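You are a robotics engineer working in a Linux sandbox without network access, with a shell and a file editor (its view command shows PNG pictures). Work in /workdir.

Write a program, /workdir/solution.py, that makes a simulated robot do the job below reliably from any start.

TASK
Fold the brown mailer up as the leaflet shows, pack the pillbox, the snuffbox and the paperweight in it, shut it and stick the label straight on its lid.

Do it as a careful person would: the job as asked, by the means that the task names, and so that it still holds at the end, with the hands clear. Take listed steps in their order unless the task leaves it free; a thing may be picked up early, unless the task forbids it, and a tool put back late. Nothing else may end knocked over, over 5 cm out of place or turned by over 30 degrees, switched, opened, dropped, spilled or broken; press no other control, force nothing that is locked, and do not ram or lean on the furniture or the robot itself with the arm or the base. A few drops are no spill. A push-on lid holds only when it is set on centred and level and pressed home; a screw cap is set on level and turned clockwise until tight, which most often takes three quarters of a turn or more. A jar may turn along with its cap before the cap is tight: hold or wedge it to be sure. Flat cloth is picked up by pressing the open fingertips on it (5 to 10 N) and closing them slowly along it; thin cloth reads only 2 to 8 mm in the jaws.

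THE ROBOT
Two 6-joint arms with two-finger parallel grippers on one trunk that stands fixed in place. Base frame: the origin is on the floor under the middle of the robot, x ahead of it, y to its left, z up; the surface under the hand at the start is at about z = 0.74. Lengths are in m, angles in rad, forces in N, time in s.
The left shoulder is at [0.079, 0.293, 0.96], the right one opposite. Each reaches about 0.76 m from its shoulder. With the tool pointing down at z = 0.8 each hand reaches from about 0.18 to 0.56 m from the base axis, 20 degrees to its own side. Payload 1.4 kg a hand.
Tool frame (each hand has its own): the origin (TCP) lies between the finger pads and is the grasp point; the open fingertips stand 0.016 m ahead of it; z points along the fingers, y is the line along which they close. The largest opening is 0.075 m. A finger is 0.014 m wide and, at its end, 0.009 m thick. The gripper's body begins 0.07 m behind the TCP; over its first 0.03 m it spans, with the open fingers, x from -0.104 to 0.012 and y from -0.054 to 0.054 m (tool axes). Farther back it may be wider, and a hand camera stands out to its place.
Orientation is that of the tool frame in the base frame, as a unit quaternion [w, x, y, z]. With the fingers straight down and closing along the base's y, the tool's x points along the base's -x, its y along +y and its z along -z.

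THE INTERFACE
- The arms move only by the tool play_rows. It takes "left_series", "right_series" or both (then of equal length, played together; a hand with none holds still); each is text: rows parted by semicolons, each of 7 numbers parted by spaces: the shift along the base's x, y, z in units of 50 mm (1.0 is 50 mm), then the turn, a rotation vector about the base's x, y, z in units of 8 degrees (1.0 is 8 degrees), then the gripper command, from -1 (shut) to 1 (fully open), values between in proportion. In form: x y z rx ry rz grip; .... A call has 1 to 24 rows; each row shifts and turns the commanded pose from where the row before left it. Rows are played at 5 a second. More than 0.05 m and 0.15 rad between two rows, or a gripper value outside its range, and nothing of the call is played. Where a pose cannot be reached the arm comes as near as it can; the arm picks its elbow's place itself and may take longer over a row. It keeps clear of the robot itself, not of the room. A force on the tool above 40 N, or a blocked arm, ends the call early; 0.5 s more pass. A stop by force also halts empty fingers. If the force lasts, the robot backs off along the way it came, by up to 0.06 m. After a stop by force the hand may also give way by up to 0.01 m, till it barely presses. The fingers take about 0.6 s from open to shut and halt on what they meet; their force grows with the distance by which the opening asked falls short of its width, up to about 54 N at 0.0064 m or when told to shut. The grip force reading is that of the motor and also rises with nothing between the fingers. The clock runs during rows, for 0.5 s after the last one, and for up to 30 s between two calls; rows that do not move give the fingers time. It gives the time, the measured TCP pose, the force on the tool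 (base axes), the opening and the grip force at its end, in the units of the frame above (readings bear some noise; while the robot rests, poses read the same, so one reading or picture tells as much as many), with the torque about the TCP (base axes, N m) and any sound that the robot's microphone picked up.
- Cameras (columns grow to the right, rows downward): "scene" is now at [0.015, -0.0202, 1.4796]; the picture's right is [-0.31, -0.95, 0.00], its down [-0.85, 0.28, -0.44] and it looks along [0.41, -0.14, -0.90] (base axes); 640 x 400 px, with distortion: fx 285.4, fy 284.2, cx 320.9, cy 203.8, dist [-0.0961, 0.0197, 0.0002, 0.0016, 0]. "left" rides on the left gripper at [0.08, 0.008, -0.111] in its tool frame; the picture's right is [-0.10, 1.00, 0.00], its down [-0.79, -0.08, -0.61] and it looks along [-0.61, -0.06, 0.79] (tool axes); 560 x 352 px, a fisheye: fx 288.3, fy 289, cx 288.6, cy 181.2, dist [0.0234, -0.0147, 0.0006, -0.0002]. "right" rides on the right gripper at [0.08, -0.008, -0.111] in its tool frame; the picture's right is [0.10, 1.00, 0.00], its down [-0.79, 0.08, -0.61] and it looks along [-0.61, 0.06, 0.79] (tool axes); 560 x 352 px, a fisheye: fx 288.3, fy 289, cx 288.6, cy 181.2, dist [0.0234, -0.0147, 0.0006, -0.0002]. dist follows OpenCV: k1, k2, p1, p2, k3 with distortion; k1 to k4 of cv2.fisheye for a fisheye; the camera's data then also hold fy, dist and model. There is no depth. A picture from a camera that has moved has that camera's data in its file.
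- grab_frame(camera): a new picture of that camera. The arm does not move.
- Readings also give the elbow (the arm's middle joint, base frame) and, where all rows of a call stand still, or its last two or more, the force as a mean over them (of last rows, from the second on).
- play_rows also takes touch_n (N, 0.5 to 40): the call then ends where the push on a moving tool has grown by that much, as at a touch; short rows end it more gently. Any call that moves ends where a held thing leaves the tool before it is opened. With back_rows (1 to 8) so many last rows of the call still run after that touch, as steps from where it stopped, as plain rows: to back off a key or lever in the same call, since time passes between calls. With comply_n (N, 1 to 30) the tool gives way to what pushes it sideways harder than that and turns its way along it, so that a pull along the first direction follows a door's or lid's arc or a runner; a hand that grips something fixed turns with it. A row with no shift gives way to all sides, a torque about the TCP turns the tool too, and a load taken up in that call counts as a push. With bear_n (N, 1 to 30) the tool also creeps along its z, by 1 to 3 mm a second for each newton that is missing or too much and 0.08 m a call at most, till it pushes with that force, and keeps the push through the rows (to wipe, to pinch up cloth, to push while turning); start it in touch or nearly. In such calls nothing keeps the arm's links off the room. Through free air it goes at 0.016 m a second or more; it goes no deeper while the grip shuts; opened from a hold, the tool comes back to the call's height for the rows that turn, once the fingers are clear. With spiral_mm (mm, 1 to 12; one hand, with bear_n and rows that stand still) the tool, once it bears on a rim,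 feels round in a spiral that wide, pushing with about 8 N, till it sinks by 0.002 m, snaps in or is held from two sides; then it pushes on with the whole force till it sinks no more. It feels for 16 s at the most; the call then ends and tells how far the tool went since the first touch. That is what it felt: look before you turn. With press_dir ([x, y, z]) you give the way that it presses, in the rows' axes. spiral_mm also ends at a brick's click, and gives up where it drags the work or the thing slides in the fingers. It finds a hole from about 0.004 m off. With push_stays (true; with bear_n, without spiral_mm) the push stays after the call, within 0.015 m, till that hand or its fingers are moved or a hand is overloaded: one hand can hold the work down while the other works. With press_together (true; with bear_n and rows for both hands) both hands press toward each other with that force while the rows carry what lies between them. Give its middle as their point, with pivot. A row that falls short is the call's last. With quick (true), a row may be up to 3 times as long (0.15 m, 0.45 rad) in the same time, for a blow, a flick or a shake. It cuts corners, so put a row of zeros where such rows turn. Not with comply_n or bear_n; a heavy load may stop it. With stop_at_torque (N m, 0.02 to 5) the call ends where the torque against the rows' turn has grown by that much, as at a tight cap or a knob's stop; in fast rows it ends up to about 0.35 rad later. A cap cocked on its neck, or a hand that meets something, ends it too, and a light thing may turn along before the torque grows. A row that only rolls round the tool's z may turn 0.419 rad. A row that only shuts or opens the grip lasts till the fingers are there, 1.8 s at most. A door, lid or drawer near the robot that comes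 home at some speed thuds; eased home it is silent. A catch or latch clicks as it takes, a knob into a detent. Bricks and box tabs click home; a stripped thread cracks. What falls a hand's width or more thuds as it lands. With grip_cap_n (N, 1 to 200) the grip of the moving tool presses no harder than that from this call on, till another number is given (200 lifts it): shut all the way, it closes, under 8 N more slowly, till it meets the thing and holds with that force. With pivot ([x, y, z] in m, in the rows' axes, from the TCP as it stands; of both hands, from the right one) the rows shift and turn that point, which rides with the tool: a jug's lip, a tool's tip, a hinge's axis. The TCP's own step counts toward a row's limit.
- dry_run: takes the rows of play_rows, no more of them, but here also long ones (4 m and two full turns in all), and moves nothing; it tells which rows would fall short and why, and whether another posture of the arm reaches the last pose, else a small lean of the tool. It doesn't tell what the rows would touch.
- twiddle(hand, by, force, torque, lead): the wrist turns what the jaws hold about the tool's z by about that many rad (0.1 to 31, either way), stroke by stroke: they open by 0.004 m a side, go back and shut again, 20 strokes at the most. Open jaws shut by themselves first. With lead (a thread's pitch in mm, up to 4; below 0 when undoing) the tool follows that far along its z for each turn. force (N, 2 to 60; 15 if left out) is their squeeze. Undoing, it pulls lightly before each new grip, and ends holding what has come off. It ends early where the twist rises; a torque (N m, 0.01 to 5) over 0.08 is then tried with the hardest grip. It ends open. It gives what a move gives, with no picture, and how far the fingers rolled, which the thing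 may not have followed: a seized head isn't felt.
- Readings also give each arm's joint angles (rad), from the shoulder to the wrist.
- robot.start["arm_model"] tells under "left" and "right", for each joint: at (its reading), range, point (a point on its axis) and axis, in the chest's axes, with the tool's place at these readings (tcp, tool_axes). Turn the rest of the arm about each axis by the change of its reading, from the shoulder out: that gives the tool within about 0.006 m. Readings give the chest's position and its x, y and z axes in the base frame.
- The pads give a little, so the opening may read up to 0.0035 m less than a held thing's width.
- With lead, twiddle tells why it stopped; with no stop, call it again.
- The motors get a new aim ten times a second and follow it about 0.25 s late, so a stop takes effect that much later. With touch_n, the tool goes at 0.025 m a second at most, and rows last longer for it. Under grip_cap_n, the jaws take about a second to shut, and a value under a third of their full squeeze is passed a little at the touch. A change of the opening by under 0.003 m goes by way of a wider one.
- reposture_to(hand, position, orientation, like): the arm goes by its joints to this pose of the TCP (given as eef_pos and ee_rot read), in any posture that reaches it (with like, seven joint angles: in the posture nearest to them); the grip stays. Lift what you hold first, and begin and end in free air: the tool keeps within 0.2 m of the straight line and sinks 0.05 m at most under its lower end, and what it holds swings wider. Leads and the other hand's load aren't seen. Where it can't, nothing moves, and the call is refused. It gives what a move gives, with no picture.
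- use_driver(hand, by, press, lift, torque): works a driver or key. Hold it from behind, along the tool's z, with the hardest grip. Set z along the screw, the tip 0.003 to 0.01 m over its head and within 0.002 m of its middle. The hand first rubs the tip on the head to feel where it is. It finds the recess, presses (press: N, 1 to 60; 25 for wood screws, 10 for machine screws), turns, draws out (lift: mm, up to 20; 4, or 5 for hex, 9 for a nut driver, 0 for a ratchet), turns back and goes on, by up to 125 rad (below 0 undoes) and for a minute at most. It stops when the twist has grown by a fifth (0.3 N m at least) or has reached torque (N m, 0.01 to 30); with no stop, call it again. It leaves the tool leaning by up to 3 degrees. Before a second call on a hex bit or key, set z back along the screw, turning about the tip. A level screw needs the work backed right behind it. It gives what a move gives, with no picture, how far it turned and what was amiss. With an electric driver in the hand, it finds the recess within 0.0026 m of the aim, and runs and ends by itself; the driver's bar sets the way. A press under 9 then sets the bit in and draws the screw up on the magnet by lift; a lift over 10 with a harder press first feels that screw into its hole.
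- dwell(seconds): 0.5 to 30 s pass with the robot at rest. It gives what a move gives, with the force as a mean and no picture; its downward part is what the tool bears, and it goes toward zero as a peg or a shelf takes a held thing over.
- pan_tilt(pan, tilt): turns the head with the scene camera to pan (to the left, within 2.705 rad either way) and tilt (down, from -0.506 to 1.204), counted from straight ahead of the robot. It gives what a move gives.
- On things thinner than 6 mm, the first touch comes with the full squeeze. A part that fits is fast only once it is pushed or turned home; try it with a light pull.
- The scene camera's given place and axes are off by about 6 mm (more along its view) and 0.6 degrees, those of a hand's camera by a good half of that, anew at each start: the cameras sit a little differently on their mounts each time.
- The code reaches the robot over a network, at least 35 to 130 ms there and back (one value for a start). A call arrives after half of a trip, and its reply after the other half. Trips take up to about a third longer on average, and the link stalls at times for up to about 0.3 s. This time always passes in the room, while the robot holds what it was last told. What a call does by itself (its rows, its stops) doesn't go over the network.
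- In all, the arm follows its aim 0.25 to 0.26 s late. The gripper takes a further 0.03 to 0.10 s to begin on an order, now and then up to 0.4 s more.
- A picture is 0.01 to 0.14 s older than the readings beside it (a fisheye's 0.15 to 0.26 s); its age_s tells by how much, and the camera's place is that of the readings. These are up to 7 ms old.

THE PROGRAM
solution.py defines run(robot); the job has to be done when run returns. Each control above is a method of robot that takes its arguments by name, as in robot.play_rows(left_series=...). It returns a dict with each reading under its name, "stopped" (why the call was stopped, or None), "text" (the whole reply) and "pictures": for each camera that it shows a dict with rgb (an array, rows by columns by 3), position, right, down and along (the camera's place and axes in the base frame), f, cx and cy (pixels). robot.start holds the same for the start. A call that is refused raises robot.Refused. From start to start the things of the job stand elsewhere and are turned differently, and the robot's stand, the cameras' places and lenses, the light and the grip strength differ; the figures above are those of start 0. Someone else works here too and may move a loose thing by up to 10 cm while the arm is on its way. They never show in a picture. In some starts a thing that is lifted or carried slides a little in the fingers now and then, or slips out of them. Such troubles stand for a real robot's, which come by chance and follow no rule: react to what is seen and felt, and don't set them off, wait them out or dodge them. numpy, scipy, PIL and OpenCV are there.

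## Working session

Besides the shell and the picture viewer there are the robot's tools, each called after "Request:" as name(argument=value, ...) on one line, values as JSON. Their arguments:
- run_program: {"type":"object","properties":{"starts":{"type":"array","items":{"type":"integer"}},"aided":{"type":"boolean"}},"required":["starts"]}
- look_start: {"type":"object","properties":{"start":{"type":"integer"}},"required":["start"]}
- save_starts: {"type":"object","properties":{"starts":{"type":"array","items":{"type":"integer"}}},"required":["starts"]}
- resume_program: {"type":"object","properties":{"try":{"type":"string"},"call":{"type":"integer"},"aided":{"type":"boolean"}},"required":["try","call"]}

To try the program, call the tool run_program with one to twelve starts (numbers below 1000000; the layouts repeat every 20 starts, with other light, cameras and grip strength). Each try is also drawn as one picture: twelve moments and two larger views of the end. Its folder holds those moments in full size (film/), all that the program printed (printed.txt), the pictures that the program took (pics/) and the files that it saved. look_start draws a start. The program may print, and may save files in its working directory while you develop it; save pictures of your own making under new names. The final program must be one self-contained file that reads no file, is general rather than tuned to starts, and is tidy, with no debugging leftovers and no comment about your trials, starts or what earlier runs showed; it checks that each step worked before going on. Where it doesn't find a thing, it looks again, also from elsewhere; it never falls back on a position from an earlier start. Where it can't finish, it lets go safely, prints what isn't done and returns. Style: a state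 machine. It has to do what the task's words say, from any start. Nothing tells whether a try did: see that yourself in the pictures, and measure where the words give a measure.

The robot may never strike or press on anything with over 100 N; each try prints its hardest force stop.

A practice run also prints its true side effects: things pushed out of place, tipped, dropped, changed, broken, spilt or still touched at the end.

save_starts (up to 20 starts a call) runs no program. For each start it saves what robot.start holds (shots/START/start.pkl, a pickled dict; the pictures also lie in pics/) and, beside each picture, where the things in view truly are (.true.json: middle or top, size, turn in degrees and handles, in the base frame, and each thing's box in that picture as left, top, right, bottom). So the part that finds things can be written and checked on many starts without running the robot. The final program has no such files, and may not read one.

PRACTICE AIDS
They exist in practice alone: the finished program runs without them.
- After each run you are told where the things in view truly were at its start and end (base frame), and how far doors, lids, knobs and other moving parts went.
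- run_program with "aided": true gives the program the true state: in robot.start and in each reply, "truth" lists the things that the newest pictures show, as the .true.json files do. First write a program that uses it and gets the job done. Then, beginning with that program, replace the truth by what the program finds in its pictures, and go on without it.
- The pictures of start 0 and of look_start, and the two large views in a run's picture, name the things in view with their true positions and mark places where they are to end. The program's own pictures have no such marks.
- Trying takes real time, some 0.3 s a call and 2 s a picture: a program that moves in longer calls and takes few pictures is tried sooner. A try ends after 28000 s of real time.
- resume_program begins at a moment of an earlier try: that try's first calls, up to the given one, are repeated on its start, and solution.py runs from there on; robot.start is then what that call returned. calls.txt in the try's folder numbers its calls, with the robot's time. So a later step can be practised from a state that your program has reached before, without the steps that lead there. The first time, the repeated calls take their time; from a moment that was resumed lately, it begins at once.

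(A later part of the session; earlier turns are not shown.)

```bash
cd /workdir && wc -l src/*.py dev/*.py
```

```text
   292 src/a_base.py
   169 src/b_rig.py
    50 src/c0_model.py
    89 src/c_blank.py
    34 src/d_calib.py
    93 src/e_moves.py
   119 src/f_walls.py
   140 src/g_sides.py
   120 src/h_lid.py
    44 src/i_things.py
     4 dev/build.py
    25 dev/camx.py
     8 dev/dry.py
    13 dev/e0.py
    31 dev/e1.py
    14 dev/e2.py
    14 dev/e3.py
    57 dev/fake.py
    23 dev/fing.py
    11 dev/fing2.py
    43 dev/fing3.py
    79 dev/fit0.py
    30 dev/fit1.py
    45 dev/fit2.py
    55 dev/fit3.py
    25 dev/fit4.py
    41 dev/fit5.py
    41 dev/fit6.py
    19 dev/g1.py
    11 dev/g10.py
     8 dev/g2.py
    13 dev/g3.py
    21 dev/g4.py
    15 dev/g5.py
    14 dev/g6.py
    16 dev/g7.py
    17 dev/g8.py
    10 dev/g9.py
    91 dev/geo.py
    99 dev/harness.py
    31 dev/kin0.py
     9 dev/off.py
    37 dev/opt.py
    15 dev/reach.py
    11 dev/t1.py
     7 dev/t2.py
    23 dev/top.py
    16 dev/truthgeo.py
  2192 total
```

```bash
cd /workdir && cat src/a_base.py src/b_rig.py
```

```text
"""Fold a roll-end mailer, pack three things in it, shut it and label it."""
import re
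from collections import namedtuple

import cv2
import numpy as np
from scipy.ndimage import gaussian_filter, map_coordinates
from scipy.optimize import least_squares
from scipy.spatial.transform import Rotation

TABLE_Z = 0.74
MM = 0.001
HANDS = ('left', 'right')
SIDE = {'left': 1, 'right': -1}
OTHER = {'left': 'right', 'right': 'left'}
EX, EY, EZ = np.eye(3)


class Failure(Exception):
    """A step that could not be done."""


# ---------------------------------------------------------------- geometry

def unit(v):
    v = np.asarray(v, float)
    return v / np.linalg.norm(v, axis=-1, keepdims=True)


def turn(vector):
    """Rotation matrix of a rotation vector."""
    return cv2.Rodrigues(np.asarray(vector, float))[0]


def turn_vector(matrix):
    return Rotation.from_matrix(matrix).as_rotvec()


def about(axis, degrees):
    return turn(np.asarray(axis, float) * np.radians(degrees))


def sind(degrees):
    return np.sin(np.radians(degrees))


def cosd(degrees):
    return np.cos(np.radians(degrees))


def wrap(degrees, period=360.0):
    return (degrees + period / 2) % period - period / 2


class Pose:
    """A rigid placement: position p and axes R (columns)."""

    def __init__(self, p=(0, 0, 0), R=np.eye(3)):
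        self.p = np.array(p, float)
        self.R = np.array(R, float)

    @classmethod
    def level(cls, x, y, yaw, z=TABLE_Z):
        return cls((x, y, z), about(EZ, yaw))

    @property
    def yaw(self):
        return float(np.degrees(np.arctan2(self.R[1, 0], self.R[0, 0])))

    def __mul__(self, other):
        return Pose(self.p + self.R @ other.p, self.R @ other.R)

    def inverse(self):
        return Pose(-self.R.T @ self.p, self.R.T)

    def apply(self, points):
        return np.asarray(points, float) @ self.R.T + self.p

    def local(self, points):
        return (np.asarray(points, float) - self.p) @ self.R

    def nudged(self, step):
        """Shifted by step[:3] and turned by step[3:], both in the outer axes."""
        return Pose(self.p + step[:3], turn(step[3:6]) @ self.R)

    def shifted(self, shift):
        return Pose(self.p + shift, self.R)

    def step_to(self, other):
        return np.r_[other.p - self.p, turn_vector(other.R @ self.R.T)]


DOWN = np.diag([-1.0, 1.0, -1.0])


def attitude(yaw=0.0, lean=0.0, towards=0.0):
    """Tool axes: fingers down, turned by yaw, then the hand leaned over towards a bearing."""
    return about((-sind(towards), cosd(towards), 0), lean) @ about(EZ, yaw) @ DOWN


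# -------------------------------------------------------------------- arms

JOINTS = [0, 1, 3, 4, 5, 6]
TIP = Pose((0, 0, 0.016))
OPENING = 0.075
LINK_MASS = np.array([1.3, 1.0, 0.5, 0.4, 0.7])
JOINT_FLEX = np.array([0, 0.0005, 0, 0.009, 0.004, 0])
JOINT_PLAY = np.array([0, 0, 0, 0.0011, 0.002, 0.0008])
ERROR_SPREAD = np.r_[[0.015] * 3, [0.015] * 3, 0.02, 0.015, 0.015, 0.07, 0.035, 0.035, [0.001] * 3, [0.005] * 3]


class Arm:
    """One arm's kinematics, as read and as it really is. All poses are those of the fingertips."""

    def __init__(self, hand, start):
        model, chest = start['arm_model'][hand], np.array(start['chest position'])
        self.hand = hand
        self.home = np.array(model['at'])[JOINTS]
        self.limits = np.array(model['range'])[JOINTS]
        self.points = np.array(model['point'])[JOINTS] + chest
        self.axes = unit(np.array(model['axis'])[JOINTS])
        axes = Rotation.from_matrix(np.array(model['tool_axes']).T).as_matrix()
        self.home_tip = Pose(np.array(model['tcp']) + chest, axes) * TIP
        self.given_mount = self.home_tip.inverse() * picture_pose(start['pictures'][hand])
        self.mount = self.given_mount
        self.errors = np.zeros(len(ERROR_SPREAD))
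        self.sightings = []

    def chain(self, q):
        """Tip pose, joint points and joint axes of the ideal arm."""
        R, t = np.eye(3), np.zeros(3)
        points, axes = np.empty((6, 3)), np.empty((6, 3))
        for j in range(6):
            points[j], axes[j] = R @ self.points[j] + t, R @ self.axes[j]
            R = R @ turn(self.axes[j] * (q[j] - self.home[j]))
            t = points[j] - R @ self.points[j]
        return Pose(t, R) * self.home_tip, points, axes

    def read_pose(self, q):
        return self.chain(q)[0]

    def sag(self, q):
        """How far the joints give under the arm's own weight."""
        tip, points, axes = self.chain(q)
        centres = np.vstack([(points[1:-1] + points[2:]) / 2, tip.apply((-0.04, 0, -0.126))])
        torque = np.zeros(6)
        for j in range(1, 6):
            lever = LINK_MASS[j - 1:] @ (centres[j - 1:] - points[j])
            torque[j] = 9.81 * (axes[j, 1] * lever[0] - axes[j, 0] * lever[1])
        return JOINT_FLEX * torque + JOINT_PLAY * np.tanh(torque / 0.05)

    def true_pose(self, q, errors=None, sag=None):
        e = self.errors if errors is None else errors
        tilt = turn(e[3:6])
        base = Pose(e[:3] + self.points[0] - tilt @ self.points[0], tilt)
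        sag = self.sag(q) if sag is None else sag
        return base * self.read_pose(q + e[6:12] + sag) * Pose(e[12:15], turn(e[15:18]))

    def solve(self, goal, q, true=True, margin=0.02):
        """Joint readings that put the tip at the goal, and what is left over (m)."""
        q = np.array(q, float)
        weight = np.array([1, 1, 1, 0.15, 0.15, 0.15])
        for _ in range(40):
            tip, points, axes = self.chain(q)
            miss = (self.true_pose(q) if true else tip).step_to(goal) * weight
            if np.linalg.norm(miss) < 2e-5:
                break
            J = np.vstack([np.cross(axes, tip.p - points).T, 0.15 * axes.T])
            step = np.linalg.solve(J.T @ J + 1e-5 * np.eye(6), J.T @ miss)
            step *= min(1.0, 0.4 / np.abs(step).max())
            q = np.clip(q + step, self.limits[:, 0] + margin, self.limits[:, 1] - margin)
        return q, float(np.linalg.norm(miss))

    def calibrate(self):
        """Fit the arm's errors to all camera poses that were measured so far."""
        sags = [self.sag(q) for q, _, _ in self.sightings]

        def residuals(errors):
            parts = [errors / ERROR_SPREAD]
            for (q, camera, weight), sag in zip(self.sightings, sags):
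                parts.append(weight @ camera.step_to(self.true_pose(q, errors, sag) * self.mount))
            return np.concatenate(parts)

        fit = least_squares(residuals, self.errors, x_scale=ERROR_SPREAD, max_nfev=8)
        self.errors = fit.x
        return np.sqrt(np.mean(fit.fun[len(ERROR_SPREAD):].reshape(-1, 6) ** 2, axis=1))


# ----------------------------------------------------------------- cameras

def picture_pose(picture):
    axes = np.array([picture['right'], picture['down'], picture['along']]).T
    return Pose(picture['position'], Rotation.from_matrix(axes).as_matrix())


class View:
    """A picture with its lens and the pose of its camera."""

    def __init__(self, picture, pose, name):
        self.rgb = np.asarray(picture['rgb'])
        self.height, self.width = self.rgb.shape[:2]
        self.focal = np.array([picture['f'], picture.get('fy', picture['f'])], float)
        self.centre = np.array([picture['cx'], picture['cy']], float) - 0.5
        self.dist = np.array(picture.get('dist', np.zeros(5)), float)
        self.fisheye = picture.get('model') == 'fisheye'
        self.pose, self.name = pose, name
        self.hidden = np.zeros((self.height, self.width), bool)
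        smooth = gaussian_filter(self.rgb.astype(np.float32), (0.5, 0.5, 0))
        self.light = smooth.sum(axis=2) + 12
        self.warmth = smooth[..., 0] - smooth[..., 1]
        self.red = self.warmth / self.light
        self.yellow = (smooth[..., 1] - smooth[..., 2]) / self.light
        self.card = (self.red > 0.025) & (self.red < 0.17) & (self.yellow > 0.03) & (self.yellow < 0.2)
        self.table = (self.red < -0.05) & (self.yellow < 0.13)

    def project(self, points, pose=None):
        X = (pose or self.pose).local(points)
        d = self.dist
        if self.fisheye:
            r = np.hypot(X[..., 0], X[..., 1]) + 1e-12
            angle = np.arctan2(r, X[..., 2])
            a2 = angle * angle
            xy = X[..., :2] * (angle * (1 + a2 * (d[0] + a2 * (d[1] + a2 * (d[2] + a2 * d[3])))) / r)[..., None]
        else:
            z = np.maximum(X[..., 2], 1e-3)
            a, b = X[..., 0] / z, X[..., 1] / z
            r2 = np.minimum(a * a + b * b, 4)
            k = 1 + r2 * (d[0] + r2 * (d[1] + r2 * d[4]))
            xy = np.stack([a * k + 2 * d[2] * a * b + d[3] * (r2 + 2 * a * a),
                           b * k + d[2] * (r2 + 2 * b * b) + 2 * d[3] * a * b], axis=-1)
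        return xy * self.focal + self.centre

    def rays(self, pixels):
        K = np.array([[self.focal[0], 0, self.centre[0]], [0, self.focal[1], self.centre[1]], [0, 0, 1]])
        undistort = cv2.fisheye.undistortPoints if self.fisheye else cv2.undistortPoints
        xy = undistort(np.asarray(pixels, float).reshape(-1, 1, 2), K, self.dist).reshape(-1, 2)
        return unit(np.c_[xy, np.ones(len(xy))]) @ self.pose.R.T

    def on_level(self, pixels, z):
        """Where the rays of these pixels meet the level plane at height z."""
        rays = self.rays(pixels)
        return self.pose.p + rays * ((z - self.pose.p[2]) / rays[:, 2])[:, None]

    def sample(self, image, pixels, outside=0.0):
        return map_coordinates(np.asarray(image, np.float32), [pixels[..., 1], pixels[..., 0]], order=1, cval=outside)

    def normals(self, points, tangents, pose=None):
        """Pixels of edge points, and the unit normals of their edges in the picture."""
        pixels = self.project(points, pose)
        along = self.project(points + 1e-4 * tangents, pose) - pixels
        along /= np.linalg.norm(along, axis=1, keepdims=True) + 1e-12
        return pixels, np.c_[along[:, 1], -along[:, 0]]


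def finger_outline():
    """Points and tangents of the open fingers' outline as a hand's own camera sees it."""
    corner, knee = np.array([5.1, 3.5, 0]), np.array([7.1, 5.6, -21])
    edges = [(corner, knee, np.linspace(0.2, 0.9, 12)),
             (corner * (1, 0, 1), corner, np.linspace(0.35, 0.65, 4)),
             (np.array([-29.4, 0, -34]), np.array([-8, 0, -4]), np.linspace(0, 1, 12))]
    points = np.vstack([a + t[:, None] * (b - a) for a, b, t in edges]) * MM + (0, OPENING / 2, 0)
    tangents = np.vstack([np.tile(unit(b - a), (len(t), 1)) for a, b, t in edges])
    return np.vstack([points, points * (1, -1, 1)]), np.vstack([tangents, tangents * (-1, 1, -1)])


def fit_mount(views, given):
    """The camera's real place on its hand, from where the dark open fingers show in its pictures."""
    view = views[0]
    contrast = np.mean([v.rgb.mean(axis=2) + 2.0 * np.ptp(v.rgb, axis=2) for v in views], axis=0)
    contrast = gaussian_filter(contrast, 0.6)
    points, tangents = finger_outline()
    _, normals = view.normals(points, tangents, given)

    def score(step):
        pixels = view.project(points, given.nudged(step))
        rise = view.sample(contrast, pixels + 2 * normals) - view.sample(contrast, pixels - 2 * normals)
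        return np.clip(rise, -30, 30).sum()

    step = max((np.r_[given.R @ (a, b, c) * MM, 0, 0, 0] for a in np.arange(-9, 9.1, 1)
                for b in np.arange(-9, 9.1, 1.5) for c in np.arange(-15, 15.1, 3)), key=score)
    spread = np.r_[[0.004] * 3, [0.005] * 3]
    for reach in (4, 3, 2):
        pixels, normals = view.normals(points, tangents, given.nudged(step))
        offsets = np.arange(-reach - 1, reach + 1.01, 0.25)
        profile = view.sample(contrast, pixels[:, None] + offsets[:, None] * normals[:, None])
        rise = profile[:, 8:] - profile[:, :-8]
        found = pixels + normals * offsets[rise.argmax(axis=1) + 4][:, None]
        weight = (rise.max(axis=1) > 8) / 0.7
        step = least_squares(
            lambda s: np.r_[((view.project(points, given.nudged(s)) - found) * normals).sum(axis=1) * weight, s / spread],
            step, loss='soft_l1', x_scale=spread).x
    return given.nudged(step)


# ------------------------------------------------------------------ motion

ROW_TIME = 0.2
ROWS_PER_CALL = 24
JOINT_STIFFNESS = np.array([80, 80, 80, 10, 14, 10.0])
JOINT_DRAG = np.array([0.004, 0.005, 0.004, 0.005, 0.005, 0.004])
MOST_LEAD = 0.22
NO_PUSH = np.zeros(6)

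Leg = namedtuple('Leg', 'pose gap push', defaults=(None, None))
Row = namedtuple('Row', 'joints gap push')


class Rig:
    """Moves the two hands through true poses and takes pictures with true camera poses.

    The joints are soft, so a wanted push is turned into a command that lies beyond the wanted place.
    """

    def __init__(self, robot):
        self.robot = robot
        self.reply = robot.start
        self.arms = {hand: Arm(hand, robot.start) for hand in HANDS}
        self.row = {hand: Row(self.arms[hand].home, OPENING, NO_PUSH) for hand in HANDS}
        self.command = {hand: self.arms[hand].home for hand in HANDS}
        self.heading = {hand: np.zeros(6) for hand in HANDS}
        self.scene_error = Pose()
        self.clicks = 0

    def joints(self, hand):
        arm = self.arms[hand]
        w, x, y, z = self.reply[hand + '_ee_rot']
        tip = Pose(self.reply[hand + '_eef_pos'], Rotation.from_quat([x, y, z, w]).as_matrix()) * TIP
        return arm.solve(tip, np.array(self.reply[hand + '_joint angles'])[JOINTS], true=False, margin=-0.1)[0]

    def tip(self, hand):
        """Where the fingertips are."""
        return self.arms[hand].true_pose(self.joints(hand))

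    def aimed(self, hand):
        """Where the fingertips are meant to be."""
        return self.arms[hand].true_pose(self.row[hand].joints)

    def opening(self, hand):
        return self.reply[hand + '_finger_gap']

    def line(self, hand, legs, speed=0.08, spin=35.0, after=None, least=1):
        """Rows along straight legs, each a Pose or a Leg."""
        arm, last, rows = self.arms[hand], after or self.row[hand], []
        here = arm.true_pose(last.joints)
        for leg in legs:
            goal, gap, push = leg if isinstance(leg, Leg) else Leg(leg)
            goal = goal or here
            gap = last.gap if gap is None else gap
            push = last.push if push is None else np.asarray(push, float)
            step, q = here.step_to(goal), last.joints
            seconds = max(np.linalg.norm(step[:3]) / speed, np.degrees(np.linalg.norm(step[3:])) / spin,
                          np.linalg.norm(push[:3] - last.push[:3]) / 20)
            count = max(least, int(np.ceil(seconds / ROW_TIME - 1e-6)))
            for share in np.arange(1, count + 1) / count:
                q, miss = arm.solve(here.nudged(step * share), q)
                if miss > 0.002:
                    raise Failure(f'the {hand} hand cannot reach {goal.p.round(3)}')
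                rows.append(Row(q, last.gap + (gap - last.gap) * share, last.push + (push - last.push) * share))
            here, last = goal, rows[-1]
        return rows

    def together(self, legs, speed=0.08):
        """Rows for {hand: legs} in which the hands end each leg at the same time."""
        rows = {hand: [self.row[hand]] for hand in legs}
        for pair in zip(*legs.values()):
            count = max(len(self.line(hand, [leg], speed, after=rows[hand][-1])) for hand, leg in zip(legs, pair))
            for hand, leg in zip(legs, pair):
                rows[hand] += self.line(hand, [leg], speed, after=rows[hand][-1], least=count)
        return {hand: rows[hand][1:] for hand in legs}

    def swing(self, hand, goal, gap=None, after=None):
        """Rows that take the hand to the goal by turning all joints evenly."""
        arm, before = self.arms[hand], after or self.row[hand]
        first = before.joints
        last, miss = arm.solve(goal, first)
        if miss > 0.002:
            last, miss = arm.solve(goal, arm.home)
        if miss > 0.002:
            raise Failure(f'the {hand} hand cannot reach {goal.p.round(3)}')
        poses = [arm.read_pose(first + (last - first) * t) for t in np.linspace(0, 1, 9)]
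        steps = np.array([a.step_to(b) for a, b in zip(poses, poses[1:])]) * 8
        count = int(max(np.linalg.norm(steps[:, :3], axis=1).max() / 0.035,
                        np.linalg.norm(steps[:, 3:], axis=1).max() / 0.12)) + 1
        gap = before.gap if gap is None else gap
        return [Row(first + (last - first) * k / count, gap, NO_PUSH) for k in range(1, count + 1)]

    def steps(self, hand, rows):
        """The joint commands for the rows, and the steps of the tool pose and gripper commands that give them."""
        arm, commands, steps = self.arms[hand], [], []
        for row in rows:
            tip, points, axes = arm.chain(row.joints)
            self.heading[hand] = np.clip(self.heading[hand] + (row.joints - self.row[hand].joints) / 0.003, -1, 1)
            lead = np.c_[np.cross(axes, tip.p - points), axes] @ row.push / JOINT_STIFFNESS
            command = row.joints + lead / max(1.0, np.abs(lead).max() / MOST_LEAD) + self.heading[hand] * JOINT_DRAG
            here, there = (arm.read_pose(q) * TIP.inverse() for q in (self.command[hand], command))
            steps.append(np.r_[here.step_to(there), np.clip(2 * row.gap / OPENING - 1, -1, 1)])
            commands.append(command)
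            self.row[hand], self.command[hand] = row, command
        return commands, steps

    def play(self, rows, carrying=False, **options):
        """Play {hand: rows} together. Tells whether all of them were played.

        The robot stops when something leaves a hand; unless that hand was carrying it, the rows go on.
        """
        length = max(len(r) for r in rows.values())
        rows = {hand: r + [r[-1]] * (length - len(r)) for hand, r in rows.items()}
        commands, steps = zip(*(self.steps(hand, r) for hand, r in rows.items()))
        steps = np.array(steps)
        size = np.maximum(np.linalg.norm(steps[..., :3], axis=2) / 0.048, np.linalg.norm(steps[..., 3:6], axis=2) / 0.145)
        parts = size.max(axis=0).astype(int) + 1
        steps[..., :6] /= parts[:, None] * np.repeat([0.05, np.radians(8)], 3)
        steps, source = np.repeat(steps, parts, axis=1), np.repeat(np.arange(length), parts)
        for first in range(0, steps.shape[1], ROWS_PER_CALL):
            series = {hand + '_series': '; '.join(' '.join(f'{n:.5f}' for n in step) for step in part)
                      for hand, part in zip(rows, steps[:, first:first + ROWS_PER_CALL])}
            self.reply = self.robot.play_rows(**series, **options)
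            self.clicks += 'click' in self.reply['text']
            short = re.search(r'out of reach.*?row (\d+)', self.reply['text'])
            if self.reply['stopped']:
                left = re.search(r'row (\d+).*left the tool', self.reply['stopped'])
                idle = {hand: [self.row[hand]] for hand in HANDS if self.row[hand].push.any()}
                for hand in HANDS:
                    self.settle(hand)
                if left and not carrying:
                    last = source[first + int(left.group(1)) - 1]
                    return self.play(idle | {hand: r[min(last + 1, length - 1):] for hand, r in rows.items()}, length - last < 2, **options)
                return False
            if short:
                last = source[first + int(short.group(1)) - 1]
                for hand, command in zip(rows, commands):
                    self.row[hand], self.command[hand] = rows[hand][last], command[last]
                return False
        return True

    def settle(self, hand):
        """After a stop, command the pose that the hand has, so that the command is known again."""
        q = self.command[hand] = self.joints(hand)
        self.row[hand] = Row(q, self.row[hand].gap, NO_PUSH)
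        try:
            self.reply = self.robot.reposture_to(hand=hand, position=self.reply[hand + '_eef_pos'], orientation=self.reply[hand + '_ee_rot'],
                                                 like=self.reply[hand + '_joint angles'])
        except self.robot.Refused as e:
            print('refused',e)

    def move(self, hand, legs, speed=0.08, spin=35.0, **options):
        return self.play({hand: self.line(hand, legs, speed, spin)}, **options)

    def grip(self, hand, gap, **options):
        return self.play({hand: [self.row[hand]._replace(gap=gap)]}, **options)

    def look(self, camera):
        picture = self.robot.grab_frame(camera=camera)['pictures'][camera]
        given = picture_pose(picture)
        if camera == 'scene':
            return View(picture, given * self.scene_error, camera)
        arm = self.arms[camera]
        q = arm.solve(given * arm.given_mount.inverse(), self.joints(camera), true=False, margin=-0.1)[0]
        view = View(picture, arm.true_pose(q) * arm.mount, camera)
        view.joints = q
        return view
```

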